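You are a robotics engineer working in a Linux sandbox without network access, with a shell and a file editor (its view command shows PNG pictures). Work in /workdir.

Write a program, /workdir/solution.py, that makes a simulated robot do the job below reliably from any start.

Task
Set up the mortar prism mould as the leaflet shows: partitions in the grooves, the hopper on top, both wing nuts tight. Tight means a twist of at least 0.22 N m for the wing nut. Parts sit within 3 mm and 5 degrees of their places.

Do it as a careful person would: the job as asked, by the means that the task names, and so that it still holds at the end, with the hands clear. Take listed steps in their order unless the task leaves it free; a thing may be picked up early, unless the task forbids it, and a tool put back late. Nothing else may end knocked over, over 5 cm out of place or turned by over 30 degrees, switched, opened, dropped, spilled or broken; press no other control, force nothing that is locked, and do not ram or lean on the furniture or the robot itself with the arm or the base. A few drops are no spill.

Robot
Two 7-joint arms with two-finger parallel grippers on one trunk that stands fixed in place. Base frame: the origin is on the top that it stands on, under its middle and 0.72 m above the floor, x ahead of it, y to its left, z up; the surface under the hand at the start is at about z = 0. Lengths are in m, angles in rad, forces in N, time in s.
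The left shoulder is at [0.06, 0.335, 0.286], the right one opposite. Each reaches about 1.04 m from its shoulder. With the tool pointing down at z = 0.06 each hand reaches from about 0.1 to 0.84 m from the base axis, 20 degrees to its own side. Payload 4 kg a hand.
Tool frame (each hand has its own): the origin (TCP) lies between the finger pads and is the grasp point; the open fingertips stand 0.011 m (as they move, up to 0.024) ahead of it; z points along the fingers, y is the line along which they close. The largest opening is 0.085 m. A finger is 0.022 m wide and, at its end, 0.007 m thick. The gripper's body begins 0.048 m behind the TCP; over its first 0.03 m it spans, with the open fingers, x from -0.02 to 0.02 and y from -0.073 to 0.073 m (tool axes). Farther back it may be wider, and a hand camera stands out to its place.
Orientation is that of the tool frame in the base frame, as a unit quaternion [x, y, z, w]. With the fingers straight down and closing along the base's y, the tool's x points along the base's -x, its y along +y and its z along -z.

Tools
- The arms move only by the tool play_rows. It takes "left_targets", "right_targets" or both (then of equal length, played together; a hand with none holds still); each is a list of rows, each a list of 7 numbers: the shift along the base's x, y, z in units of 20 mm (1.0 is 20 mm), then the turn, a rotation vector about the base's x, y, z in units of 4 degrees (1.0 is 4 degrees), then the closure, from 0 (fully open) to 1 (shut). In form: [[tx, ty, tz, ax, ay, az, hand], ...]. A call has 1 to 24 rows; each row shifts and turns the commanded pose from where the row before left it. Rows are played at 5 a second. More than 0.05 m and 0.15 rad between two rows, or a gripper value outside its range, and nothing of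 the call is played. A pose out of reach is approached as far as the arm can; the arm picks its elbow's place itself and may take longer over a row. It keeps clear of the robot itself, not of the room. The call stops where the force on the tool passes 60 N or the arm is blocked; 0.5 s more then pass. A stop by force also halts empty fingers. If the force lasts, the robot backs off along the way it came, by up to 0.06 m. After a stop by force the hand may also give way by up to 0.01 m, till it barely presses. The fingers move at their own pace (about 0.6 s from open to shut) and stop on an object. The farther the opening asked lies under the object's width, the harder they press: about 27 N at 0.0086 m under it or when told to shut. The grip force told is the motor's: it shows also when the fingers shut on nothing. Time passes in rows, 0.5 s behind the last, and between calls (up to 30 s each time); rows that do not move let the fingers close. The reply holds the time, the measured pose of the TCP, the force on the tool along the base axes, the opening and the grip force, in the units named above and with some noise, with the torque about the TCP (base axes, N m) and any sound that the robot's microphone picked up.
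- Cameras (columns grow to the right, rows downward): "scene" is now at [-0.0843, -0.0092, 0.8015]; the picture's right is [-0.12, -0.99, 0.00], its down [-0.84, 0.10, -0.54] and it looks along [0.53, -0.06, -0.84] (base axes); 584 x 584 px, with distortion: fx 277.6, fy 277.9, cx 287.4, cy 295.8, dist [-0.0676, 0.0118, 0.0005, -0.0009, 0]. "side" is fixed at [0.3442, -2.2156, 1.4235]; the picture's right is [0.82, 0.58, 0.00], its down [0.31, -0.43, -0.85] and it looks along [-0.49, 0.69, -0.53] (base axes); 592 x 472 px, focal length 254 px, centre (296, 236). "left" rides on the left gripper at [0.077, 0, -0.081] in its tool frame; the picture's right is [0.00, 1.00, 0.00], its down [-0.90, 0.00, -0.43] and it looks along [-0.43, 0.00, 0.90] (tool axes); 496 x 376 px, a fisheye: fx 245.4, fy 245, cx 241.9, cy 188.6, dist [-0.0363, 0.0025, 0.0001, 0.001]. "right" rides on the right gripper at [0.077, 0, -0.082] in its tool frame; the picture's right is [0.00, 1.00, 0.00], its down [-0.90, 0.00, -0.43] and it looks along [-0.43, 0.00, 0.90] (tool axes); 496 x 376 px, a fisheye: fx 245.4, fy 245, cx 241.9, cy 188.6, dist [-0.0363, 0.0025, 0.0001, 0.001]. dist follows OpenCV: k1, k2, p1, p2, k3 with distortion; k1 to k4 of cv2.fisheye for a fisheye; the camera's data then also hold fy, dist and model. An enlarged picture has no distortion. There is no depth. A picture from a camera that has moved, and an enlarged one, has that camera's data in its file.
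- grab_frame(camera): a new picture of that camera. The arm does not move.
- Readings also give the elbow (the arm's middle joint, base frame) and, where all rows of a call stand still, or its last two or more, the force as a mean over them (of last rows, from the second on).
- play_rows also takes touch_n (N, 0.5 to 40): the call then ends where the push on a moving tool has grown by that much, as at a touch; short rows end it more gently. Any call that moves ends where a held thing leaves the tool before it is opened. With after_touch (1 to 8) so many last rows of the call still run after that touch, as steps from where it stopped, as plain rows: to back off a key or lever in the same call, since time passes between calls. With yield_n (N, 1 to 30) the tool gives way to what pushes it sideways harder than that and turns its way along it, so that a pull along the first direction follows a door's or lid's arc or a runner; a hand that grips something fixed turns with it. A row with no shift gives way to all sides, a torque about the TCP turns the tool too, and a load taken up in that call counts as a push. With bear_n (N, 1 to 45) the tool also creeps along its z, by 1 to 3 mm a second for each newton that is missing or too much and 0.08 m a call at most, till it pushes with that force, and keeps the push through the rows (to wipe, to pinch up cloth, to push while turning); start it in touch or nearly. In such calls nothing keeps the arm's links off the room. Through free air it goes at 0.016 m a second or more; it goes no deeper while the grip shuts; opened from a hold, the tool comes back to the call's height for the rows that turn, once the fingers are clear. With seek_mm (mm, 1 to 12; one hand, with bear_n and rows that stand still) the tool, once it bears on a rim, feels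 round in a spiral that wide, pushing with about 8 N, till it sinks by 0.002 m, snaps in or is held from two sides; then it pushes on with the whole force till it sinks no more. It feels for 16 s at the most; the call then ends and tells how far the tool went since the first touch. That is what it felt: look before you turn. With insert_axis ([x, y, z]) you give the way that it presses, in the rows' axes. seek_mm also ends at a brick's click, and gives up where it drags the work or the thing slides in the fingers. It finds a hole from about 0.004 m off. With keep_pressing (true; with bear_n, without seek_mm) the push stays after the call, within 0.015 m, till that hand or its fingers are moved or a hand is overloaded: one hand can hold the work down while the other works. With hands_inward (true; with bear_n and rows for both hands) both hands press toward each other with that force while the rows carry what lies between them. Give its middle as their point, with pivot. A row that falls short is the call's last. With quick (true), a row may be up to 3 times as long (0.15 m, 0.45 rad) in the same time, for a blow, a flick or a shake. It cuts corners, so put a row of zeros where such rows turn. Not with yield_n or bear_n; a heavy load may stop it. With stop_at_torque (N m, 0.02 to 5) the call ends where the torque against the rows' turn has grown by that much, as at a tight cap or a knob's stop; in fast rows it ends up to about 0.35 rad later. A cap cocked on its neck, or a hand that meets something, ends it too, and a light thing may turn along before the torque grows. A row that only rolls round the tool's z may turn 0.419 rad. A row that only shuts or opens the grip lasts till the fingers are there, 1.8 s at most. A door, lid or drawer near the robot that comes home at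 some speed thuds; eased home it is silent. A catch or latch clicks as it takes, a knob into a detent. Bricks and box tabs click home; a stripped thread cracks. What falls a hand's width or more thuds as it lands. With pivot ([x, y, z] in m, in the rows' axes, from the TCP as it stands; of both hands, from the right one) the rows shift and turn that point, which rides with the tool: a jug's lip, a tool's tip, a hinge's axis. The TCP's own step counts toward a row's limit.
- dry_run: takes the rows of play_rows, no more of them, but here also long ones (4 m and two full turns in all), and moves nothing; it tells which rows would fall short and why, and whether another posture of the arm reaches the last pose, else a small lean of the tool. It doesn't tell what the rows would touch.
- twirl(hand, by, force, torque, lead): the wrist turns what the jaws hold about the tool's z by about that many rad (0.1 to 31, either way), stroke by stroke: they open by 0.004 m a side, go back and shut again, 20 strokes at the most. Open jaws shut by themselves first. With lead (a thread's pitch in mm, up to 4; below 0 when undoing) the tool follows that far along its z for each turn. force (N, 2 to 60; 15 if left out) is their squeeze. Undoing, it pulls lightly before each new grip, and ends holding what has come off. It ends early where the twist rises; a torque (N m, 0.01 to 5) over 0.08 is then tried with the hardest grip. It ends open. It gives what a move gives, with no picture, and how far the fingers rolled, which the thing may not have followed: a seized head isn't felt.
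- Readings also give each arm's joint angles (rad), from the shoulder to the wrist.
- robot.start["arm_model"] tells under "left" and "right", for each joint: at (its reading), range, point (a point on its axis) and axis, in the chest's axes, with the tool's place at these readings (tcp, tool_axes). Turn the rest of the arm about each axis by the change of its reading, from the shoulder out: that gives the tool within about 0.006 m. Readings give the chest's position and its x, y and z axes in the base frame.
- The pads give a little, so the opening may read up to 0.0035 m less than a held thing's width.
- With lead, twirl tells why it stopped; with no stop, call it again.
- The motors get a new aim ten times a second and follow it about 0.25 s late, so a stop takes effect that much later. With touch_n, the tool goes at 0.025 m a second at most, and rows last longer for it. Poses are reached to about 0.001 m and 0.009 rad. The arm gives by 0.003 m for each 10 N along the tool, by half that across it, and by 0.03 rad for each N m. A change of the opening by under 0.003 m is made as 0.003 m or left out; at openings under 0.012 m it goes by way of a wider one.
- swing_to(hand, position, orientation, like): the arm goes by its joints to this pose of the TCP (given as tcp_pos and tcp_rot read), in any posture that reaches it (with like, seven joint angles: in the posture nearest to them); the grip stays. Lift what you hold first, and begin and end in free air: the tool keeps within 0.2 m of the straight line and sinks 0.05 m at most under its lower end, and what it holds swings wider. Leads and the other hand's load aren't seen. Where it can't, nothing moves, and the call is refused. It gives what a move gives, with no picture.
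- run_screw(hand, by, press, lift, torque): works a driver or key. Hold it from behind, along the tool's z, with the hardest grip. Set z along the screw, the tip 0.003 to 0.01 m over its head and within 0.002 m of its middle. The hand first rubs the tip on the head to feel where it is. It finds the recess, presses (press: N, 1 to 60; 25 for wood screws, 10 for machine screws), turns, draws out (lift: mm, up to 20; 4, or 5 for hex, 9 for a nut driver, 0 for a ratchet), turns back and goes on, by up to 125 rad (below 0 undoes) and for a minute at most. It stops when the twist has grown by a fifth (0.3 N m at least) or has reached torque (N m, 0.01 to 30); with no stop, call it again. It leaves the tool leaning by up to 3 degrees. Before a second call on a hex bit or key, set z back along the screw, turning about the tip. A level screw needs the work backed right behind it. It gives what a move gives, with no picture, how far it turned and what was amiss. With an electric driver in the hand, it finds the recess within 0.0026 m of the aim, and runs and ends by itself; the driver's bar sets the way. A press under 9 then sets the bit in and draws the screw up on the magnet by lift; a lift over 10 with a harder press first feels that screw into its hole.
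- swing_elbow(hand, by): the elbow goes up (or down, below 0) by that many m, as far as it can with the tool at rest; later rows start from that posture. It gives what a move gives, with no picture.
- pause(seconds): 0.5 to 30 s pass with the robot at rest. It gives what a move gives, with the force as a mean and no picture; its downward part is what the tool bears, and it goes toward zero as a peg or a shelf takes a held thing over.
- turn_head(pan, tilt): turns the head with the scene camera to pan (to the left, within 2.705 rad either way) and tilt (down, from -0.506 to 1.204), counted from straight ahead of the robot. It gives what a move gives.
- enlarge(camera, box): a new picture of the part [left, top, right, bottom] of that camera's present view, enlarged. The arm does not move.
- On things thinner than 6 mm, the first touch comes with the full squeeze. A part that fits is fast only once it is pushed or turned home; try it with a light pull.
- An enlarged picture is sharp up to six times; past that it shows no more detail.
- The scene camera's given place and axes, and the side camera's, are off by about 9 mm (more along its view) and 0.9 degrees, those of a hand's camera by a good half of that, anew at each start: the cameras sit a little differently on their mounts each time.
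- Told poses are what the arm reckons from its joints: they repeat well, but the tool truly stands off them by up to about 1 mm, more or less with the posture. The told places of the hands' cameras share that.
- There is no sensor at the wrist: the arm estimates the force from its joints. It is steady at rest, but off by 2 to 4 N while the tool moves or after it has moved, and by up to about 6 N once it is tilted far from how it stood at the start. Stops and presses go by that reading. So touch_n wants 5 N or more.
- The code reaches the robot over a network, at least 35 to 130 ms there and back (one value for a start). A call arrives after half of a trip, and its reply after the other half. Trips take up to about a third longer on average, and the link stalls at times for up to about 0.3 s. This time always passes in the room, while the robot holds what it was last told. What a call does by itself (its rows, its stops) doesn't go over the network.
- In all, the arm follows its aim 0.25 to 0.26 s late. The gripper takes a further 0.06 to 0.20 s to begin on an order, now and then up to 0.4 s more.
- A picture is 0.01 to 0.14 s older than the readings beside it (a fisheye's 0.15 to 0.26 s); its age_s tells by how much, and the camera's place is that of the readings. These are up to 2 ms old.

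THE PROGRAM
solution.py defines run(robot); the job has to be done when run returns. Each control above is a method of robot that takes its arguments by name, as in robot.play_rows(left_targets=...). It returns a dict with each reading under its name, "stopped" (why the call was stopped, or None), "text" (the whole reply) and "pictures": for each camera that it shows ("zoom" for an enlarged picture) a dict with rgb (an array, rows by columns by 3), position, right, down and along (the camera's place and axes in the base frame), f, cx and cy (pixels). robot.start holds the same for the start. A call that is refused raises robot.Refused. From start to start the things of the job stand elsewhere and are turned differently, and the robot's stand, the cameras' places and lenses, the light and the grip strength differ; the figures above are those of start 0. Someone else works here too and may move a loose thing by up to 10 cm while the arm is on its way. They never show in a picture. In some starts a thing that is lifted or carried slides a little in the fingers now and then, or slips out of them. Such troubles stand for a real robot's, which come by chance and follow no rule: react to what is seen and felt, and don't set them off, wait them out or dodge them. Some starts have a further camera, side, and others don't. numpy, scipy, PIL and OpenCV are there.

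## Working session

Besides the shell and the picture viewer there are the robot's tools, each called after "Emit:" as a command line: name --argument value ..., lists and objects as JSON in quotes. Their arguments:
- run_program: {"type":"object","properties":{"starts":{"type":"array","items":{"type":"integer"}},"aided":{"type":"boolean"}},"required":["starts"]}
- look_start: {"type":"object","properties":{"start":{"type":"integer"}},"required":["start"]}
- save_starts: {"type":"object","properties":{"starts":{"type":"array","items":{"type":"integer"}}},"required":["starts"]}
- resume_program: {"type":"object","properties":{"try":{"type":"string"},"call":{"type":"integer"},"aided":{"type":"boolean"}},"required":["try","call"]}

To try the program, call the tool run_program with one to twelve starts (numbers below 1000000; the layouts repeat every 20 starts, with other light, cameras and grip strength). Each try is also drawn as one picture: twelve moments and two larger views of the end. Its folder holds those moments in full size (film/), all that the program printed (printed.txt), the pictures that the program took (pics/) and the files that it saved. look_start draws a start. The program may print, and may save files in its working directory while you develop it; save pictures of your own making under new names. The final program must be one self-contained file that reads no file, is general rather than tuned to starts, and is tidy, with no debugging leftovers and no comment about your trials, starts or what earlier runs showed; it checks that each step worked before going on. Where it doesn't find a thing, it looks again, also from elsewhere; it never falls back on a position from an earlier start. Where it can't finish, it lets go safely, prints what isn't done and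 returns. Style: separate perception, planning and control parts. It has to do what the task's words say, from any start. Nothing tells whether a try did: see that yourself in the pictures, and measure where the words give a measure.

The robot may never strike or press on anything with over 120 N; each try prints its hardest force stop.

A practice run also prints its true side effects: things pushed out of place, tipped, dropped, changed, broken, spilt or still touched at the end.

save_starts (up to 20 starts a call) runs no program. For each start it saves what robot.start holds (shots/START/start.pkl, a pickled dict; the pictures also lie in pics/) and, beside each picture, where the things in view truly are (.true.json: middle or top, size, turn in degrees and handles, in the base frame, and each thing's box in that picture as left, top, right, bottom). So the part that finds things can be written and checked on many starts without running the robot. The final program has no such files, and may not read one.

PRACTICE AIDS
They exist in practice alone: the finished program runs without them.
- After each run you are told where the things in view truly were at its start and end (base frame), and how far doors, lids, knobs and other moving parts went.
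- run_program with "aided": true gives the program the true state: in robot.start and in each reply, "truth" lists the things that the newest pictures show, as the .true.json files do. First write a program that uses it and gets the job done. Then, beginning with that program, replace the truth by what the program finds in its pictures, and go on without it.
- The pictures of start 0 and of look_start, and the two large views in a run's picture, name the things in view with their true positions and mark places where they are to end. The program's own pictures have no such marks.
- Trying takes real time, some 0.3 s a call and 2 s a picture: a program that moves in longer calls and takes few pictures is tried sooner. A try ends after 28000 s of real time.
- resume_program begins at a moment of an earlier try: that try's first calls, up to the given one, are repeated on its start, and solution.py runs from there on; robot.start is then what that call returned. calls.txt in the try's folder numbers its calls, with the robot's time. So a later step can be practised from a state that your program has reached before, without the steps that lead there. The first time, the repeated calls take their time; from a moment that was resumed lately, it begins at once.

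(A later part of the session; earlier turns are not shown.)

```bash
cd /workdir/dev; cat src/e_view.py src/h_parts.py
```

```text
# ======================================================================
# Perception: pictures, and fitting a shape's edges to them
# ======================================================================


class Mount:
    """How a camera truly sits, as a correction to its told pose."""

    def __init__(self):
        self.error = np.eye(4)


class View:
    """One picture with its camera. `blinds` (solids) and `arms` (spheres) are the robot in it."""

    def __init__(self, picture, mount, blinds=None, arms=None):
        self.rgb = np.asarray(picture["rgb"])
        self.height, self.width = self.rgb.shape[:2]
        axes = np.array([picture["right"], picture["down"], picture["along"]]).T
        self.told = pose(picture["position"], Rotation.from_matrix(axes).as_matrix())
        self.mount = mount
        self.blinds, self.arms = blinds or Solids(), arms or Spheres()
        self.f = np.array([picture["f"], picture.get("fy", picture["f"])])
        self.centre = np.array([picture["cx"], picture["cy"]])
        self.model, self.dist = picture.get("model"), picture.get("dist")
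        if self.model is None:
            self.centre = self.centre - 0.5
        self.smooth = cv2.GaussianBlur(self.rgb.astype(np.float32), (0, 0), 0.7)
        self.tone = np.log(self.smooth + 25)

    @property
    def camera(self):
        return self.told @ self.mount.error

    @property
    def eye(self):
        return self.camera[:3, 3]

    def colours(self):
        return Colours(self)

    def clear(self):
        """The pixels that show the room and not the robot."""
        hidden = silhouette(self.project(self.blinds.corners()), (self.height, self.width))
        away = np.linalg.norm(self.arms.centres - self.eye, axis=1)
        ahead = (self.arms.centres - self.eye) @ self.camera[:3, 2]
        for pixel, radius, reach, depth in zip(self.project(self.arms.centres), self.arms.radii, away, ahead):
            if depth > 0.3 * reach:
                size = self.f[0] * radius / reach * (reach / depth) ** (0.5 if self.model == "fisheye" else 1.5)
                cv2.circle(hidden, (int(pixel[0]), int(pixel[1])), int(size), 1, -1)
        hidden = cv2.dilate(hidden, disc(int(0.025 * self.f[0])))
        return self.inside(np.moveaxis(np.indices(hidden.shape)[::-1], 0, 2)) & (hidden == 0)

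    def project(self, points, camera=None):
        p = apply(inverse(self.camera if camera is None else camera), points)
        if self.model == "fisheye":
            radius = np.maximum(np.hypot(p[..., 0], p[..., 1]), 1e-9)
            angle = np.arctan2(radius, p[..., 2])
            bent = angle * np.polyval([*self.dist[::-1], 1], angle ** 2)
            flat = p[..., :2] * np.where(angle < 1.6, bent / radius, 1e4)[..., None]
        else:
            flat = p[..., :2] / np.maximum(p[..., 2:], 1e-4)
            if self.model == "radial":
                square = np.minimum((flat ** 2).sum(-1, keepdims=True), 3.0)
                flat = flat * (1 + square * (self.dist[0] + square * self.dist[1]))
        return self.centre + self.f * flat

    def locate(self, pixel, height):
        """The point at that height which shows at the pixel."""
        wanted = (np.asarray(pixel, float) - self.centre) / self.f
        flat = wanted.copy()
        for _ in range(12):
            shown = (self.project(np.r_[flat, 1.0], np.eye(4)) - self.centre) / self.f
            flat += (wanted - shown) * (1 + flat @ flat * (self.model == "fisheye")) ** 0.7
        ray = self.camera[:3, :3] @ np.r_[flat, 1.0]
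        return self.eye + ray * (height - self.eye[2]) / min(ray[2], -0.05)

    def inside(self, pixels, border=2):
        inside = ((pixels > border) & (pixels < (self.width - 1 - border, self.height - 1 - border))).all(-1)
        if self.model == "fisheye":
            inside &= np.linalg.norm(pixels - self.centre, axis=-1) < 0.97 * self.f[0]
        return inside

    def sees(self, points, others=None):
        """Which of the points are in the picture and not hidden."""
        seen = self.inside(self.project(points))
        screens = self.blinds if others is None else self.blinds + others
        seen[seen] = ~screens.hide(points[seen], self.eye)
        return seen


def disc(radius):
    return cv2.getStructuringElement(cv2.MORPH_ELLIPSE, (2 * radius + 1,) * 2)


def silhouette(pieces, size):
    """A mask of the convex pieces, each given by the pixels of its corners."""
    mask = np.zeros(size, np.uint8)
    for corners in (np.clip(pieces, -4000, 4000) * 8).astype(np.int32):
        cv2.fillConvexPoly(mask, cv2.convexHull(corners), 1, shift=3)
    return mask


def sample(image, pixels):
    """The image at a two-dimensional array of pixel places."""
    pixels = np.clip(pixels, -9, 9999).astype(np.float32)
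    return cv2.remap(image, pixels[..., 0], pixels[..., 1], cv2.INTER_LINEAR, borderMode=cv2.BORDER_REPLICATE)


class EdgeProfiles:
    """The picture's edge strength across each visible edge point of a shape."""

    STEPS = np.arange(-20, 21)

    def __init__(self, view, shape, T, reach, others):
        rows = shape.edges(apply(inverse(T), view.eye))
        screens = shape.solids.grown(-0.3 * MM).at(T) + others.grown(0.5 * MM)
        rows = rows[view.sees(apply(T, rows[:, :3]), screens)]
        self.points, tangents, self.outward, spread = np.split(rows[:, :12], 4, axis=1)
        self.weights = rows[:, 12]
        self.view, self.count = view, len(rows)
        if not self.count:
            return
        placed = apply(T, self.points)
        self.pixels = view.project(placed)
        along = unit(view.project(apply(T, self.points + 0.1 * MM * tangents)) - self.pixels)
        self.normals = along[:, ::-1] * (1, -1)
        self.scale = view.f[0] / np.maximum(apply(inverse(view.camera), placed)[:, 2], 0.02)
        stride = np.maximum(reach * self.scale / 14, 0.5)
        self.offsets = stride[:, None] * self.STEPS
        across = self.pixels[:, None] + self.offsets[..., None] * self.normals[:, None]
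        span = np.maximum(stride, 1.0)[:, None, None] * self.normals[:, None]

        def contrast(at):
            slope = sum(sample(view.tone, at + span + side * along[:, None])
                        - sample(view.tone, at - span + side * along[:, None]) for side in (-1.5, 0, 1.5)) / 3
            return np.sqrt((slope ** 2).mean(axis=2))

        apart = (view.project(apply(T, self.points + spread)) - self.pixels)[:, None]
        strength = np.sqrt(contrast(across + apart) * contrast(across - apart)) if spread.any() else contrast(across)
        before, after = np.roll(strength, 1, axis=1), np.roll(strength, -1, axis=1)
        peak = (strength > before) & (strength >= after) & view.inside(across)
        peak[:, [0, -1]] = False
        bend = np.minimum(before - 2 * strength + after, -1e-6)
        self.offsets = self.offsets + peak * stride[:, None] * 0.5 * (before - after) / bend
        self.peaks = peak * strength ** 2 / (strength ** 2 + 0.07 ** 2) * (0.5 + 0.5 * np.minimum(strength / 0.4, 1))

    def shifts(self, T, swell, camera=None):
        """How far, in pixels, each edge point moves across its edge under another pose."""
        points = apply(T, self.points + swell * self.outward)
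        return ((self.view.project(points, camera) - self.pixels) * self.normals).sum(1)


def edge_support(view, shape, T, others):
    """The share of a shape's edges that a view shows right at that pose."""
    profiles = EdgeProfiles(view, shape, T, 0.5 * MM, others)
    if not profiles.count:
        return 0.0
    return float(np.average((profiles.peaks * np.exp(-0.5 * profiles.offsets ** 2)).max(1), weights=profiles.weights))


class Fit:
    """A fitted pose, the share of its edges that the pictures show, and its uncertainty."""

    def __init__(self, T, support=0.0, count=0, sigma=np.full(6, np.inf)):
        self.pose, self.support, self.count, self.sigma = T, support, count, sigma


def fit_shape(views, shape, guess, sigma, reach, others=None, mount=None, prior=None):
    """Fit a shape's pose, and a camera's mount if given, to the edges in the views.

    The pose may leave `prior` (the guess by default) by about `sigma`: three shifts and three
    turns in its own frame. Edges are sought as far as `reach` from their guessed places. Bevels
    and glare make a thing look a little thinner or thicker, so that swell is fitted too.
    """
    others = Solids() if others is None else others
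    prior = guess if prior is None else prior
    sigma = np.array([*sigma, *([5 * MM] * 3 + [0.7 * DEG] * 3 if mount else []), 0.3 * MM])
    poses = [inverse(prior) @ guess] + ([mount.error] if mount else [])
    x = np.concatenate([np.r_[T[:3, 3], Rotation.from_matrix(T[:3, :3]).as_rotvec()] for T in poses] + [[0.0]])

    def shifts(profiles, x):
        T = prior @ small_motion(x)
        error = small_motion(x[6:]) if mount else None
        return np.concatenate([p.shifts(T, x[-1], p.view.told @ error if p.view.mount is mount else None)
                               for p in profiles])

    for window in (reach, max(reach / 2.5, 0.6 * MM), 0.5 * MM):
        profiles = [EdgeProfiles(v, shape, prior @ small_motion(x), window, others) for v in views]
        profiles = [p for p in profiles if p.count]
        if not profiles:
            return Fit(guess)
        now = shifts(profiles, x)
        J = np.stack([(shifts(profiles, x + step) - now) / 1e-5 for step in 1e-5 * np.eye(len(x))], axis=1)
        offsets, peaks, scale, weights = (np.concatenate([getattr(p, name) for p in profiles])
                                          for name in ("offsets", "peaks", "scale", "weights"))
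        offsets = offsets - now[:, None]
        noise = np.hypot(0.5, 0.15 * MM * scale)
        change = np.zeros(len(x))
        for width in np.geomspace(0.7 * window, 0.25 * window, 8):
            spread = np.hypot(noise, width * scale)
            likely = peaks * np.exp(-0.5 * ((offsets - (J @ change)[:, None]) / spread[:, None]) ** 2)
            total = likely.sum(1)
            target = (likely * offsets).sum(1) / np.maximum(total, 1e-9)
            trust = weights * total / (total + 0.15) / spread ** 2 / 4
            normal = (J.T * trust) @ J + np.diag(sigma ** -2.0)
            change = np.linalg.solve(normal, J.T @ (trust * target) - x / sigma ** 2)
        x = x + change
        if mount:
            mount.error = small_motion(x[6:])
    close = np.abs(offsets - (J @ change)[:, None]) < 2.2 * noise[:, None]
    support = np.average(np.minimum((peaks * close).max(1) / 0.4, 1), weights=weights)
    return Fit(prior @ small_motion(x), float(support), len(weights), np.sqrt(np.diag(np.linalg.inv(normal)))[:6])


def colour_share(views, colour, points):
    """For a two-dimensional array of points, the share of the views that show a colour there."""
    votes = np.zeros((*points.shape[:2], 2))
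    for view in views:
        layers = np.dstack([getattr(view.colours, colour) & view.clear, view.clear]).astype(np.float32)
        steepness = (view.eye[2] - points[..., 2]) / np.linalg.norm(points - view.eye, axis=2)
        votes += steepness[..., None] ** 4 * sample(layers, view.project(points))
    return (votes[..., 0] / (votes[..., 1] + 0.02)).astype(np.float32)


class ColourSlice:
    """A slice through the room at some height over the ground, with each cell's share of a colour.

    The views agree only where a surface of that colour truly lies at that height.
    """

    STEP = 0.002

    def __init__(self, views, colour, height, base, solids):
        xs, ys = np.arange(-0.05, 0.8, self.STEP), np.arange(-0.8, 0.8, self.STEP)
        self.cells = np.stack(np.broadcast_arrays(xs[:, None], ys[None], height), axis=2)
        self.cells[..., 2] += ground_at(base, self.cells)
        self.share, self.solids = colour_share(views, colour, self.cells), solids

    def vacant(self, point):
        return within_reach(point) and self.solids.gaps(point[None] - 0.006 * Z).min() > 3 * MM

    def bars(self, length, width):
        """Level frames of the bars of about that size, with x along them, the clearest first."""
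        size = int(np.hypot(*self.share.shape))
        middle = np.array(self.share.shape[::-1]) / 2
        along, across = round(length / self.STEP) | 1, round(width / self.STEP) | 1
        flank, end = across // 2 + 4, along // 2 + 6
        peaks = []
        for angle in np.arange(0, 180, 3.0):
            M = cv2.getRotationMatrix2D(tuple(middle), angle, 1.0)
            M[:, 2] += size / 2 - middle
            turned = cv2.warpAffine(self.share, M, (size, size))
            strip, cap = cv2.blur(turned, (3, along)), cv2.blur(turned, (across, 5))
            score = (cv2.blur(turned, (across, along))
                     - 0.5 * (np.roll(strip, flank, axis=1) + np.roll(strip, -flank, axis=1))
                     - 0.1 * (np.roll(cap, end, axis=0) + np.roll(cap, -end, axis=0)))
            back = cv2.invertAffineTransform(M)
            for row, column in np.argwhere((score > 0.35) & (score >= cv2.dilate(score, disc(3)))):
                y, x = back @ (column, row, 1) * self.STEP + self.cells[0, 0, [1, 0]]
                peaks.append((score[row, column], x, y, np.arctan2(back[0, 1], back[1, 1])))
        frames, taken = [], Solids()
        spine = np.linspace(-0.45, 0.45, 31)[:, None] * length * X
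        for _, x, y, yaw in sorted(peaks, reverse=True):
            frame = flat_pose(x, y, self.cells[0, 0, 2], yaw)
            if self.vacant(frame[:3, 3]) and taken.gaps(apply(frame, spine)).min(initial=1) > 4 * MM:
                frames.append(frame)
                taken += box(-length / 2, length / 2, -width / 2, width / 2, -1, 1).at(frame)
        return frames


def nearest_views(views, place, count=4):
    """The views that show a place from nearest."""
    showing = [view for view in views if view.sees(place[None])[0]]
    return sorted(showing, key=lambda view: np.linalg.norm(view.eye - place))[:count]


def top_match(views, plate):
    """How well a plate's top face fills a patch of steel, with none round it: 1 at best."""
    hx, hy, hz = np.abs(plate.rest.shape.points).max(axis=0)
    xs, ys = np.linspace(4 * MM - hx, hx - 4 * MM, 40), np.linspace(2.5 * MM - hy, hy - 2.5 * MM, 20)
    lines = [lattice(xs, [b * (hy + out)], [hz]) for out in (-2 * MM, 2.5 * MM) for b in (-1, 1)]
    lines += [lattice([-hx - out, hx + out], ys, [hz]) for out in (-3 * MM, 4 * MM)]
    shares = colour_share(views, "steel", apply(plate.frame, lines))
    return float(shares.mean(axis=1) @ (0.25, 0.25, -0.25, -0.25, 0.5, -0.5))


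def plate_guesses(frame, lying, ground):
    """Every way in which a plate could make a bar at that frame."""
    return [Thing(kind, rest, flat_pose(*frame[:2, 3], ground + rest.height, yaw_of(frame) + yaw), 0, ground)
            for kind in (PARTITION, END_PLATE) for rest in kind.rests if rest.name == lying
            for yaw in np.arange(0, rest.period - 1, np.pi)]


def find_plates(views, base, fixed):
    groups, plates = [], []
    for lying, height, width in (("upright", PLATE_HEIGHT + 2.5 * MM, 0.009), ("flat", 0.012, 0.037)):
        bars = ColourSlice(views, "steel", height, base, fixed).bars(0.166, width)
        groups += [plate_guesses(frame, lying, ground_at(base, frame[:3, 3])) for frame in bars]
    for rivals in groups:
        others = fixed + union(other[0].solids for other in groups if other is not rivals)
        near = nearest_views(views, rivals[0].place)
        fits = [rival.fitted(near, 0.006, others) for rival in rivals]
        for fit in fits:
            fit.score = (fit.score + top_match(near, fit)) / 2
        plates.append(max(fits, key=lambda fit: fit.score))
    return plates


def best_fit(views, rivals, reach, others):
    """Fit the likelier of the silhouette matches to the edges, and keep the best by both measures."""
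    rivals = sorted(rivals, key=lambda rival: -rival.score)
    rivals = [rival for rival in rivals[:5] if rival.score > rivals[0].score - 0.12]
    fits = [rival.fitted(views, reach, others) for rival in rivals]
    for fit, rival in zip(fits, rivals):
        fit.score = (2 * fit.score + rival.score) / 3
    return max(fits, key=lambda fit: fit.score, default=None)


def find_coloured(views, kind, base, others):
    """The hoppers, sleeves or nuts that at least two views agree on."""
    sightings = [poses for view in views for poses in find_by_colour(view, kind, base=base) if poses[0].score > 0.5]
    sightings = [poses for poses in sightings if others.gaps(poses[0].place[None] + 0.01 * Z).min() > 3 * MM]
    sightings.sort(key=lambda poses: -poses[0].score)
    size, found = np.abs(kind.shape.points[:, :2]).max(), []
    while sightings and len(found) < kind.count + 3:
        first = sightings[0][0]
        agreeing = [poses for poses in sightings if distance(poses[0].frame, first.frame) < 0.4 * size + 0.007]
        sightings = [poses for poses in sightings if distance(poses[0].frame, first.frame) > size + 0.007]
        if len(agreeing) > 1:
            rivals = [thing for poses in agreeing[:2] for thing in poses[:3]]
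            found.append(best_fit(nearest_views(views, first.place), rivals, 0.003 + 0.03 * size, others))
    return found


def find_parts(views, base, fixed, wanted):
    """The loose parts. Of look-alikes, those near the base plate are taken to be its own."""

    def likeliest(found):
        def merit(thing):
            return thing.score - max(distance(thing.frame, base.frame) - 0.5, 0)

        found = sorted((thing for thing in found if merit(thing) > 0.48), key=merit, reverse=True)
        return [thing for kind in PARTS for thing in [t for t in found if t.kind is kind][:wanted[kind] + 1]]

    things = likeliest(find_plates(views, base, fixed)) if wanted[END_PLATE] + wanted[PARTITION] else []
    for kind in (HOPPER, SLEEVE, NUT):
        others = fixed + union(thing.solids for thing in things)
        things += likeliest(find_coloured(views, kind, base, others))[:wanted[kind]]
    return things


def recognise(view, thing, others):
    """A thing as a close view shows it, or None if it is not about where it was."""
    kind, frame = thing.kind, thing.frame
    if kind in (SLEEVE, NUT):
        near = [poses for poses in find_by_colour(view, kind, thing.ground) if distance(poses[0].frame, frame) < 0.03]
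        rivals = min(near, key=lambda poses: distance(poses[0].frame, frame), default=[])
        found = best_fit([view], rivals, 0.002, others)
        found = found and found.fitted([view], 0.001, others)
    else:
        rivals = [thing] + (plate_guesses(frame, thing.rest.name, thing.ground) if kind is not HOPPER else [])
        fits = [rival.fitted([view], 0.01, others).fitted([view], 0.003, others) for rival in rivals]
        found = max(fits, key=lambda fit: fit.score + 0.03 * (fit.kind is kind))
    return found if found and found.score > 0.5 else None


def fit_held_partition(views, guess, others):
    """A held partition is seen edge on. Its near end is fitted first; its swing is then read off its far end."""
    shape, sigma = PARTITION.shape, [3 * MM, MM, MM, 0.01, 0.06, 0.015]
    near = np.sign(apply(inverse(guess), views[0].eye)[0])
    along = near * shape.points[:, 0]
    fit = Fit(guess)
    for reach in (0.004, 0.0015):
        fit = fit_shape(views, shape.only(along > -0.07), fit.pose, sigma, reach, others, prior=guess)
    corner, swings = pose(shape.half * (near, 0, 1)), np.arange(-10, 10.1, 0.25) * DEG
    poses = [fit.pose @ corner @ turn(Y, swing) @ inverse(corner) for swing in swings]
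    scores = [edge_support(views[0], shape.only(along < -0.068), T, others) for T in poses] - np.abs(swings)
    fit_held_partition.dbg=(fit,scores)
    return fit_shape(views, shape, poses[scores.argmax()], [MM, MM, MM, 0.01, 0.01, 0.015], 0.0006, others)


def fit_held(views, kind, guess, others):
    """The fit of a part in the jaws, where it may have slid or swung between the pads."""
    if kind is PARTITION:
        return fit_held_partition(views, guess, others)
    small = kind in (SLEEVE, NUT)
    sigma = [2 * MM, MM, 2 * MM, 0.05, 0.05, 0.05] if small else [3 * MM, MM, 3 * MM, 0.015, 0.08, 0.015]
    fits = [fit_shape(views, kind.shape, guess, sigma, 0.002, others)]
    if fits[0].support < 0.75 or angle_between(fits[0].pose, guess) > 1.5 * DEG:
        starts = [guess @ turn(Y, swing * DEG) @ shift(0, 0, sunk) for swing in (0, -5, 5, -11, 11) for sunk in (0, -4 * MM)]
        fits += [fit_shape(views, kind.shape, start, sigma, 0.003, others, prior=guess) for start in starts]
    best = max(fits, key=lambda fit: fit.support)
    return fit_shape(views, kind.shape, best.pose, sigma, 0.0015, others, prior=guess)


def fit_mould(views, scene, guess, others):
    """The frame of the base plate, by all that shows of the mould as it stands."""
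    sigma = [MM, MM, 0.5 * MM, 0.002, 0.002, 0.005]
    fit = fit_shape(views, scene.mould(), guess, sigma, 0.002, others)
    return fit.pose if fit.support > 0.4 else guess
```

```bash
cd /workdir/dev; cat src/r_scene.py src/s_plan.py src/v_survey.py
```

```text
# ======================================================================
# Planning: the scene, the leaflet's steps, and ways to hold each part
# ======================================================================

BENCH = box(-1, 2, -2, 2, -1, 0)
HALF_TURN = turn(Z, np.pi)


class Slot:
    """A part's place in the base plate's frame. From `depth` above it the part can touch the mould."""

    def __init__(self, kind, seat, depth):
        self.kind, self.seat, self.depth, self.thing = kind, seat, depth, None


def leaflet_steps():
    plates, rim = BASE_TOP + PLATE_HEIGHT / 2, BASE_TOP + PLATE_HEIGHT
    ears = rim + EAR_THICKNESS
    return [[Slot(END_PLATE, turn(Z, yaw) @ shift(0, -PIN_Y, plates), PIN_TOP - BASE_TOP) for yaw in (0, np.pi)],
            [Slot(PARTITION, flat_pose(x, 0, plates, np.pi / 2), PLATE_HEIGHT) for x in GROOVES],
            [Slot(HOPPER, flat_pose(0, 0, rim, np.pi / 2), STUD_TOP - rim)],
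            [Slot(SLEEVE, shift(0, y, ears + SLEEVE_HEIGHT / 2), STUD_TOP - ears) for y in (-STUD_Y, STUD_Y)],
            [Slot(NUT, shift(0, y, STUD_TOP - 4 * MM), 4 * MM) for y in (-STUD_Y, STUD_Y)]]


class Scene:
    """What is known of the room, the base plate, the loose parts and those set in their slots."""

    def __init__(self):
        self.room, self.base, self.things = Solids(), None, []
        self.steps = leaflet_steps()
        self.spots, self.elbow_room = np.empty((0, 3)), np.empty(0)

    @property
    def slots(self):
        return [slot for step in self.steps for slot in step]

    def vacant(self, kind):
        return [slot for slot in self.slots if slot.kind is kind and not slot.thing]

    def assembled(self):
        return [self.base] + [slot.thing for slot in self.slots if slot.thing]

    def wanted(self):
        return {kind: len(self.vacant(kind)) for kind in PARTS}

    def fixed(self):
        return self.room + union(thing.solids for thing in self.assembled())

    def obstacles(self, without=None):
        return self.fixed() + union(thing.solids for thing in self.things if thing is not without)

    def mould(self):
        """All that is assembled, as one shape in the base plate's frame."""
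        back = inverse(self.base.frame)
        return Group([(thing.kind.shape, back @ thing.pose) for thing in self.assembled()])

    def seat(self, slot):
        """Where the slot's part has to go. Partitions follow the end plates, which have play on their pins."""
        seat = self.base.frame @ slot.seat
        if slot.kind is PARTITION:
            ends = []
            for plate in (other.thing for other in self.steps[0]):
                grooves = apply(plate.pose, [(x, 0, 0) for x in GROOVES])
                ends.append(grooves[np.linalg.norm(grooves - seat[:3, 3], axis=1).argmin()])
            way = ends[1] - ends[0]
            seat = flat_pose(*np.mean(ends, axis=0)[:2], seat[2, 3], np.arctan2(way[1], way[0]))
        return seat

    def bare_round(self, points):
        """How far the bare bench top reaches round the points, at the least."""
        nearest = np.linalg.norm(self.spots[:, None, :2] - points[::8, :2], axis=2).argmin(axis=0)
        return self.elbow_room[nearest].min()

    def replace(self, thing, other=None):
        self.things = [t for t in self.things if t is not thing] + [other] * bool(other)

    def supposing(self, thing, other):
        """This scene with one loose thing put in another's stead."""
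        scene = copy.copy(self)
        scene.replace(thing, other)
        return scene

    def when_due(self, kind):
        """This scene as it will be when the turn of that kind of part has come."""
        scene = copy.copy(self)
        scene.steps = [[copy.copy(slot) for slot in step] for step in self.steps]
        for slot in itertools.takewhile(lambda slot: slot.kind is not kind, scene.slots):
            slot.thing = slot.thing or standing(slot.kind, scene.seat(slot))
            scene.things = [thing for thing in scene.things if thing.kind is not slot.kind]
        return scene


def standing(kind, part):
    """The thing for an upright part at that pose."""
    rest = kind.rests[0]
    frame = part @ inverse(rest.lay)
    return Thing(kind, rest, frame, 1.0, frame[2, 3] - rest.height)


def symmetries(kind, flips=False):
    """The turns that leave a part looking the same; with `flips`, also those that stand it on its head."""
    count = {END_PLATE: 1, SLEEVE: 12}.get(kind, 2)
    turns = [turn(Z, 2 * np.pi * i / count) for i in range(count)]
    return turns + [S @ turn(Y, np.pi) for S in turns if flips and kind in (SLEEVE, PARTITION)]


class Grip:
    """A way to hold a part. `contact` is the middle of the pads' touch, with the tool's axes, in the part's frame.

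    The pads cover the length `bite` of the part, and `width` of it lies between them.
    """

    def __init__(self, contact, bite, width, cost=0.0, rolls=(0,)):
        self.contact, self.bite, self.width, self.cost, self.rolls = contact, bite, width, cost, rolls
        self.tool = self.rolled(0)

    def rolled(self, roll):
        """The tool's pose; with a roll about the part's x, the closing jaws tip the part to suit them."""
        centre = pose(self.contact[:3, 3])
        tip = shift(0, 0, self.bite / 2 - tip_ahead(self.width))
        return centre @ turn(X, roll) @ inverse(centre) @ self.contact @ tip


def from_above(x, top, bite, width, pitch, cost, rolls=(0,)):
    contact = shift(x, 0, top - bite / 2 * np.cos(pitch)) @ DOWN @ turn(Y, pitch)
    return Grip(contact, bite, width, cost + abs(pitch) / (30 * DEG), rolls)


def grips_for(kind):
    """The grips in which a part can be set into the mould."""
    pitches = np.array([0, -12, 12, -25, 25, -35, 35]) * DEG
    if kind is HOPPER:
        return [from_above(0, HOPPER_HEIGHT, 0.018, 0.056, pitch, 0) for pitch in pitches[:5]]
    if kind is SLEEVE:
        return [from_above(0, SLEEVE_HEIGHT / 2, bite, 2 * SLEEVE_RADIUS, pitch, 200 * (0.016 - bite))
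                for bite in (0.016, 0.010) for pitch in (*pitches, -50 * DEG, 50 * DEG)]
    if kind is NUT:
        return [from_above(0, HUB_HEIGHT, 0.010, 2 * HUB_RADIUS, 0, 0)]
    rolls = np.array([0, -10, 10, -18, 18, -26, 26, -34, 34, -42, 42]) * DEG
    grips = [from_above(x, PLATE_HEIGHT / 2, bite, 2 * kind.shape.half[1], pitch, 120 * (abs(x) + 0.02 - bite), rolls)
             for x in ((0, -0.012, 0.012) if kind is PARTITION else (0,))
             for bite in (0.020, 0.014) for pitch in pitches]
    turned = [Grip(HALF_TURN @ grip.contact, grip.bite, grip.width, grip.cost, rolls) for grip in grips]
    return grips + turned * (kind is END_PLATE)


def hub_end_grips():
    """Grips for a nut on its side: on the end faces of its hub, above the thin wings."""
    axis, grips = shift(0, 0, HUB_HEIGHT / 2) @ turn(X, np.pi / 2), []
    for bite, pitch, rolls in ((6, 0, [0]), *((4, pitch, [0, -8, 8, -16, 16]) for pitch in (0, -10, 10))):
        contact = axis @ turn(Y, pitch * DEG) @ shift(0, 0, bite / 2 * MM - HUB_RADIUS)
        grips += [Grip(contact @ side, bite * MM, HUB_HEIGHT, 0.3 * (6 - bite) + abs(pitch) / 20, np.array(rolls) * DEG)
                  for side in (np.eye(4), HALF_TURN)]
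    return grips


# ======================================================================
# Planning: picking and placing
# ======================================================================

APPROACH = 0.065
AMPLE_GAP, LEAST_GAP = 5 * MM, 1.5 * MM
TIP_LEAN, TIP_TURN, TIP_OPENING = 25 * DEG, 68 * DEG, NUT_SPAN + 0.014


def backed(tool, by=APPROACH):
    return tool @ shift(0, 0, -by)


def lifted(T, by=APPROACH):
    return moved(T, by * Z)


class Stance:
    """A tool pose at which to close or open the jaws, with the opening that leaves the most room."""

    def __init__(self, tool, opening, cost=0.0):
        self.tool, self.opening, self.cost = tool, opening, cost


def find_stance(solids, part, grip, roll, way):
    """The stance for a grip on a part at that pose, reached along `way`; None if the hand has no room."""
    tool = part @ grip.rolled(roll)
    shut = gripper_spheres(grip.width)
    if tool[2, 2] > -0.6 or (carried(shut, [tool])[0, :, 2] - shut.radii).min() < 1.2 * MM:
        return None
    least = body_gap(solids, shut, [tool]).min()
    if least < LEAST_GAP:
        return None
    poses = [way(tool, by) for by in (0, 0.012, 0.03, APPROACH)]
    width, options = grip.width * np.cos(roll) + grip.bite * abs(np.sin(roll)), []
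    for play in (0.008, 0.005, 0.0035, 0.0025):
        opening = round(width + 2 * play, 3)
        gap = body_gap(solids, gripper_spheres(opening), poses).min()
        options.append((min(gap, least, 0.8 * play, AMPLE_GAP), opening))
        if gap > 0.8 * play:
            break
    gap, opening = max(options)
    return Stance(tool, opening, 3 * abs(roll) + 4 * (1 - gap / AMPLE_GAP)) if gap >= LEAST_GAP else None


class Transfer:
    """One arm takes a thing in a grip, and sets it into a slot or lays it down as `result`."""

    def __init__(self, arm, thing, grip, pick, place, cost):
        self.arm, self.thing, self.grip, self.pick, self.place, self.cost = arm, thing, grip, pick, place, cost
        self.slot, self.result = None, None


class Tipping:
    """One arm takes a lying nut by its wing tips and tips it up over its rim, along `arc`."""

    def __init__(self, arm, thing, pick, arc, result):
        self.arm, self.thing, self.pick, self.arc, self.result, self.cost = arm, thing, pick, arc, result, 0.0


def cheapest(plans):
    return min((plan for plan in plans if plan), key=lambda plan: plan.cost, default=None)


class Planner:
    """Plans the next move of a part, for any of the given arms."""

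    def __init__(self, scene, arms):
        self.scene, self.arms = scene, arms

    def able(self, arm, thing, poses):
        """Whether the arm can lead its tool through the poses while the other arm is parked."""
        solids = BENCH + self.scene.obstacles(thing)
        router = Router(arm.kinematics, solids, arm.other.parked_body, gripper_spheres(0.03))
        return len(router.postures(poses[0], poses[1:])) > 0

    def near(self, place, without):
        solids = self.scene.obstacles(without)
        return solids.only(solids.gaps(place[None])[:, 0] < 0.3)

    @staticmethod
    def picks(solids, thing, grip):
        for S in symmetries(thing.kind, flips=True):
            for roll in grip.rolls:
                stance = find_stance(solids, thing.pose @ S, grip, roll, backed)
                if stance:
                    yield stance
                    if stance.cost < 3 * abs(roll) + 0.5:
                        break

    @staticmethod
    def strain(arm, pick, place):
        """The cost of reaching far, and of turning the wrist far or near to its limit."""
        shoulder = arm.kinematics.shoulder
        rolls = [wrap(yaw_of(T) - np.arctan2(*(T[:2, 3] - shoulder[:2])[::-1])) for T in (pick, place)]
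        reach = sum(np.linalg.norm(T[:2, 3] - shoulder[:2]) for T in (pick, place))
        at_hand = distance(backed(pick), arm.pose) < 0.03 and angle_between(pick, arm.pose) < 0.2
        return 2 * reach + 0.15 * abs(rolls[0] - rolls[1]) + 0.1 * sum(np.abs(rolls)) - 0.5 * at_hand

    def transfer(self, thing, grips, goals, depth=0.0, turns=0.0):
        """The cheapest way to bring a thing to one of the goals and to turn it there, or None."""
        at_pick, at_place = self.near(thing.place, thing), self.near(goals[0][:3, 3], thing)

        @functools.cache
        def can_pick(arm, pick):
            return self.able(arm, thing, [backed(pick.tool), pick.tool, lifted(pick.tool)])

        @functools.cache
        def can_place(arm, place):
            turning = [place.tool @ turn(Z, turns * share) for share in (0.5, 1) if turns]
            return self.able(arm, thing, [lifted(place.tool, APPROACH + depth), place.tool, *turning])

        best = None
        for grip in sorted(grips, key=lambda grip: grip.cost):
            if best and best.cost < grip.cost + 1.2:
                break
            places = [place for place in (find_stance(at_place, goal, grip, 0, lifted) for goal in goals) if place]
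            plans = [Transfer(arm, thing, grip, pick, place,
                              grip.cost + pick.cost + place.cost + self.strain(arm, pick.tool, place.tool))
                     for pick in (self.picks(at_pick, thing, grip) if places else ())
                     for place in places for arm in self.arms]
            plans = sorted((plan for plan in plans if not best or plan.cost < best.cost), key=lambda plan: plan.cost)
            best = next((p for p in plans if can_pick(p.arm, p.pick) and can_place(p.arm, p.place)), best)
        return best

    def into_slot(self, thing):
        """The transfer of a thing into a vacant slot, or None."""
        kind, plans = thing.kind, []
        if thing.rest.name != "upright" and kind is not SLEEVE:
            return None
        for slot in self.scene.vacant(kind)[:1 if kind is PARTITION else 2]:
            turns = [turn(Z, yaw) for yaw in np.arange(8) * np.pi / 4] if kind is NUT else symmetries(kind)
            goals = [self.scene.seat(slot) @ S for S in turns]
            plans.append(self.transfer(thing, grips_for(kind), goals, slot.depth, 1.1 * np.pi * (kind is NUT)))
            if plans[-1]:
                plans[-1].slot = slot
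        return cheapest(plans)

    def tipping(self, nut):
        """The tipping up of a nut that lies level, or None."""
        if nut.rest.name != "lying" or abs(nut.pose[2, 0]) > 0.16:
            return None
        level = flat_pose(*nut.pose[:2, 3], nut.ground + HUB_RADIUS, yaw_of(nut.pose)) @ ON_SIDE
        axes = pose(rotation=np.array([Z, -X, -Y]).T)
        grip = (shift(0, 1.5 * MM - HUB_RADIUS, 0.018) @ axes @ turn(Y, -TIP_LEAN)
                @ shift(-PAD_HALF_WIDTH, 0, -tip_ahead(NUT_SPAN)))
        rim = level @ shift(0, -HUB_RADIUS, 0)

        def tipped(angle):
            return rim @ turn(X, -angle) @ shift(0, HUB_RADIUS, 0)

        arc = [lifted(tipped(angle), 1.5 * MM) @ grip for angle in np.linspace(0, TIP_TURN, 9)[1:]]
        poses = [backed(level @ grip), level @ grip, *arc, lifted(arc[-1])]
        solids, result = self.near(nut.place, nut), standing(NUT, tipped(np.pi / 2))
        solids = solids.only(solids.corners()[..., 2].max(axis=1) > nut.ground + MM)
        if body_gap(solids, gripper_spheres(TIP_OPENING), poses).min() < AMPLE_GAP:
            return None
        stances = [find_stance(solids, result.pose @ S, grips_for(NUT)[0], 0, backed) for S in symmetries(NUT)]
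        if not all(stance and stance.cost < 1 for stance in stances):
            return None
        for arm in sorted(self.arms, key=lambda arm: np.linalg.norm(nut.place - arm.kinematics.shoulder)):
            if self.able(arm, nut, poses):
                return Tipping(arm, nut, Stance(poses[1], TIP_OPENING), arc, result)
        return None

    def direct(self, thing):
        return self.tipping(thing) if thing.kind is NUT and thing.rest.name != "upright" else self.into_slot(thing)

    @staticmethod
    def carrying(thing):
        """The grips in which a thing can be carried, and the way in which it is then laid down."""
        if thing.kind is NUT and thing.rest.name != "upright":
            return hub_end_grips(), NUT.rests[1]
        return grips_for(thing.kind), thing.kind.rests[0]

    def graspable(self, thing, worst=np.inf):
        solids = self.near(thing.place, thing)
        return any(pick.cost + grip.cost < worst and self.able(arm, thing, [backed(pick.tool), pick.tool])
                   for grip in self.carrying(thing)[0] for pick in self.picks(solids, thing, grip) for arm in self.arms)

    def resting_places(self, thing, rest):
        """The thing as it could be laid down on the bare bench or base plate, handy places first."""
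        scene, solids = self.scene, self.scene.obstacles(thing)
        seats = np.array([scene.seat(slot)[:3, 3] for slot in scene.vacant(thing.kind)[:1] if thing.kind is not PARTITION]
                         or [scene.base.place])
        spots, room = scene.spots[scene.elbow_room > 0.045], scene.elbow_room[scene.elbow_room > 0.045]
        spots = spots[np.argsort(np.linalg.norm(spots[:, None] - seats, axis=2).min(axis=1) - 4 * np.minimum(room, 0.08))]
        tried = []
        for spot in [scene.base.place] * (thing.kind is END_PLATE) + list(spots):
            if not within_reach(spot) or any(np.linalg.norm(spot - other) < 0.04 for other in tried):
                continue
            tried.append(spot)
            ground = ground_at(scene.base, spot)
            standing_out = solids.only(solids.corners()[..., 2].max(axis=1) > ground + MM)
            for yaw in yaw_of(thing.frame) + np.array([0, 1, -1, 2, -2, 3, -3, 4]) * np.pi / 4:
                there = Thing(thing.kind, rest, flat_pose(*spot[:2], ground + rest.lowest, yaw), 1.0, ground)
                if standing_out.gaps(there.points).min() > 0.025 and (ground or scene.bare_round(there.points) > 0.025):
                    yield there
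            if len(tried) > 60:
                return

    def staging(self, thing, helpers):
        """A transfer to a resting place from which the helpers can go on with the thing, or None."""
        grips, rest = self.carrying(thing)
        for there in self.resting_places(thing, rest) if self.graspable(thing) else ():
            if Planner(self.scene.supposing(thing, there).when_due(thing.kind), helpers).direct(there):
                plan = self.transfer(thing, grips, [there.pose @ S for S in symmetries(thing.kind)[:1 + 11 * (thing.kind is SLEEVE)]])
                if plan:
                    plan.result = there
                    return plan
        return None

    def next_move(self, things, helpers):
        """A move for one of the things: straight to its goal if possible, else by way of a resting place."""
        return (cheapest(self.direct(thing) for thing in things)
                or next(filter(None, (self.staging(thing, helpers) for thing in things)), None))


# ======================================================================
# Control: travelling and surveying
# ======================================================================

PARK_OFFSET = 0.4
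VANTAGES = ((0.0, 0.28), (0.07, 0.24), (-0.06, 0.32))


def downward(x, y, z, yaw):
    """The tool pointing down; at yaw 0 its camera is on the side of the base's +x."""
    return flat_pose(x, y, z, yaw) @ DOWN


class Cell:
    """The two arms and the scene that they work in."""

    def __init__(self, robot):
        self.link, self.scene = Link(robot), Scene()
        self.left, self.right = self.arms = Arm(self.link, "left"), Arm(self.link, "right")
        self.left.other, self.right.other = self.right, self.left
        self.vantages = itertools.cycle(VANTAGES)

    def go(self, arm, goals, then=()):
        """Travel to one of the goals: an early one, by a short route, if possible without a swing."""
        router = Router(arm.kinematics, BENCH + self.scene.obstacles(), arm.other.body(), arm.hand())
        for swings in (False, True):
            best = None
            for rank, goal in enumerate(goals):
                if best and best[0] < 2 * rank + len(straight(arm.pose, goal)):
                    continue
                route = router.route(arm.joints, arm.pose, goal, then, swings)
                if route and (not best or 2 * rank + len(route) < best[0]):
                    best = 2 * rank + len(route), route, goal
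            if best:
                return arm.follow(best[1])
        raise Setback(f"the {arm.side} arm finds no clear way")

    def hover(self, arm, x, y, z, yaw):
        """Bring the tool to about that place, pointing down, and let it come to rest."""
        inward = -np.sign(y - self.scene.base.place[1])
        self.go(arm, [downward(x + dx, y + inward * dy, z, yaw + turned * DEG)
                      for dy in (0, 0.04, 0.08) for dx in (0, 0.05) for turned in (0, -15, 15, -30, 30)])
        arm.rest(1)

    def park(self, arm):
        """Take the arm well aside of the base plate."""
        x, y, _ = self.scene.base.place
        aside = np.sign(arm.kinematics.shoulder[1])
        if aside * (arm.pose[1, 3] - y) < PARK_OFFSET - 0.09 or arm.pose[2, 3] < 0.23:
            self.hover(arm, x, y + aside * PARK_OFFSET, 0.28, 0)
        arm.parked_body = arm.body()

    def first_look(self):
        """Find the walls and the base plate, roughly, in the pictures of the start."""
        pictures = self.link.robot.start["pictures"]
        views = [arm.view(pictures[arm.side]) for arm in self.arms]
        views.append(View(pictures["scene"], Mount(), None, self.left.body() + self.right.body()))
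        self.scene.room = BenchMap(views).room().grown(0.01)
        bases = [poses[0] for view in views for poses in find_by_colour(view, BASE)]
        base = max(bases, key=lambda thing: thing.score)
        base.frame = flat_pose(*base.place, wrap(yaw_of(base.frame), np.pi))
        self.scene.base = base

    def calibrate(self, arm):
        """Fit the camera's mount, and the base plate, to three close views of the plate."""
        base, views = self.scene.base, []
        for yaw in (np.pi, np.pi / 2, 0):
            self.hover(arm, *base.place[:2], 0.19, yaw)
            views.append(arm.look(base.points, margin=20))
        found = [poses[0] for view in views for poses in find_by_colour(view, BASE) if poses[0].score > 0.85]
        if found:
            yaw = np.mean([wrap(yaw_of(thing.frame), np.pi) for thing in found])
            base.frame = flat_pose(*np.mean([thing.place for thing in found], axis=0), yaw)
        for reach in (0.008, 0.003):
            base = base.fitted(views, reach, mount=arm.mount)
        if base.score < 0.5:
            raise Setback("the base plate does not show clearly")
        self.scene.base, arm.base_frame = base, base.frame

    def survey(self):
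        """Look over the whole bench with both hands' cameras, from other places each time, and list the loose parts."""
        scene, views = self.scene, []
        ahead, height = next(self.vantages)
        for arm, steps in ((self.right, (-0.38, -0.19, 0)), (self.left, (0.4, 0.2, 0))):
            self.park(arm.other)
            for yaw, order in ((np.pi, steps), (0, steps[::-1])):
                for step in order:
                    self.hover(arm, scene.base.place[0] + ahead, scene.base.place[1] + step, height, yaw)
                    views.append(arm.look_around())
                if arm.base_frame is None:
                    self.calibrate(arm)
        self.park(self.left)
        bench = BenchMap(views)
        if not len(scene.spots):
            scene.room = bench.room().grown(0.005)
        scene.things = find_parts(views, scene.base, scene.fixed(), scene.wanted())
        scene.spots, scene.elbow_room = bench.elbow_room(union(t.solids for t in scene.things if t.kind.colour))
```

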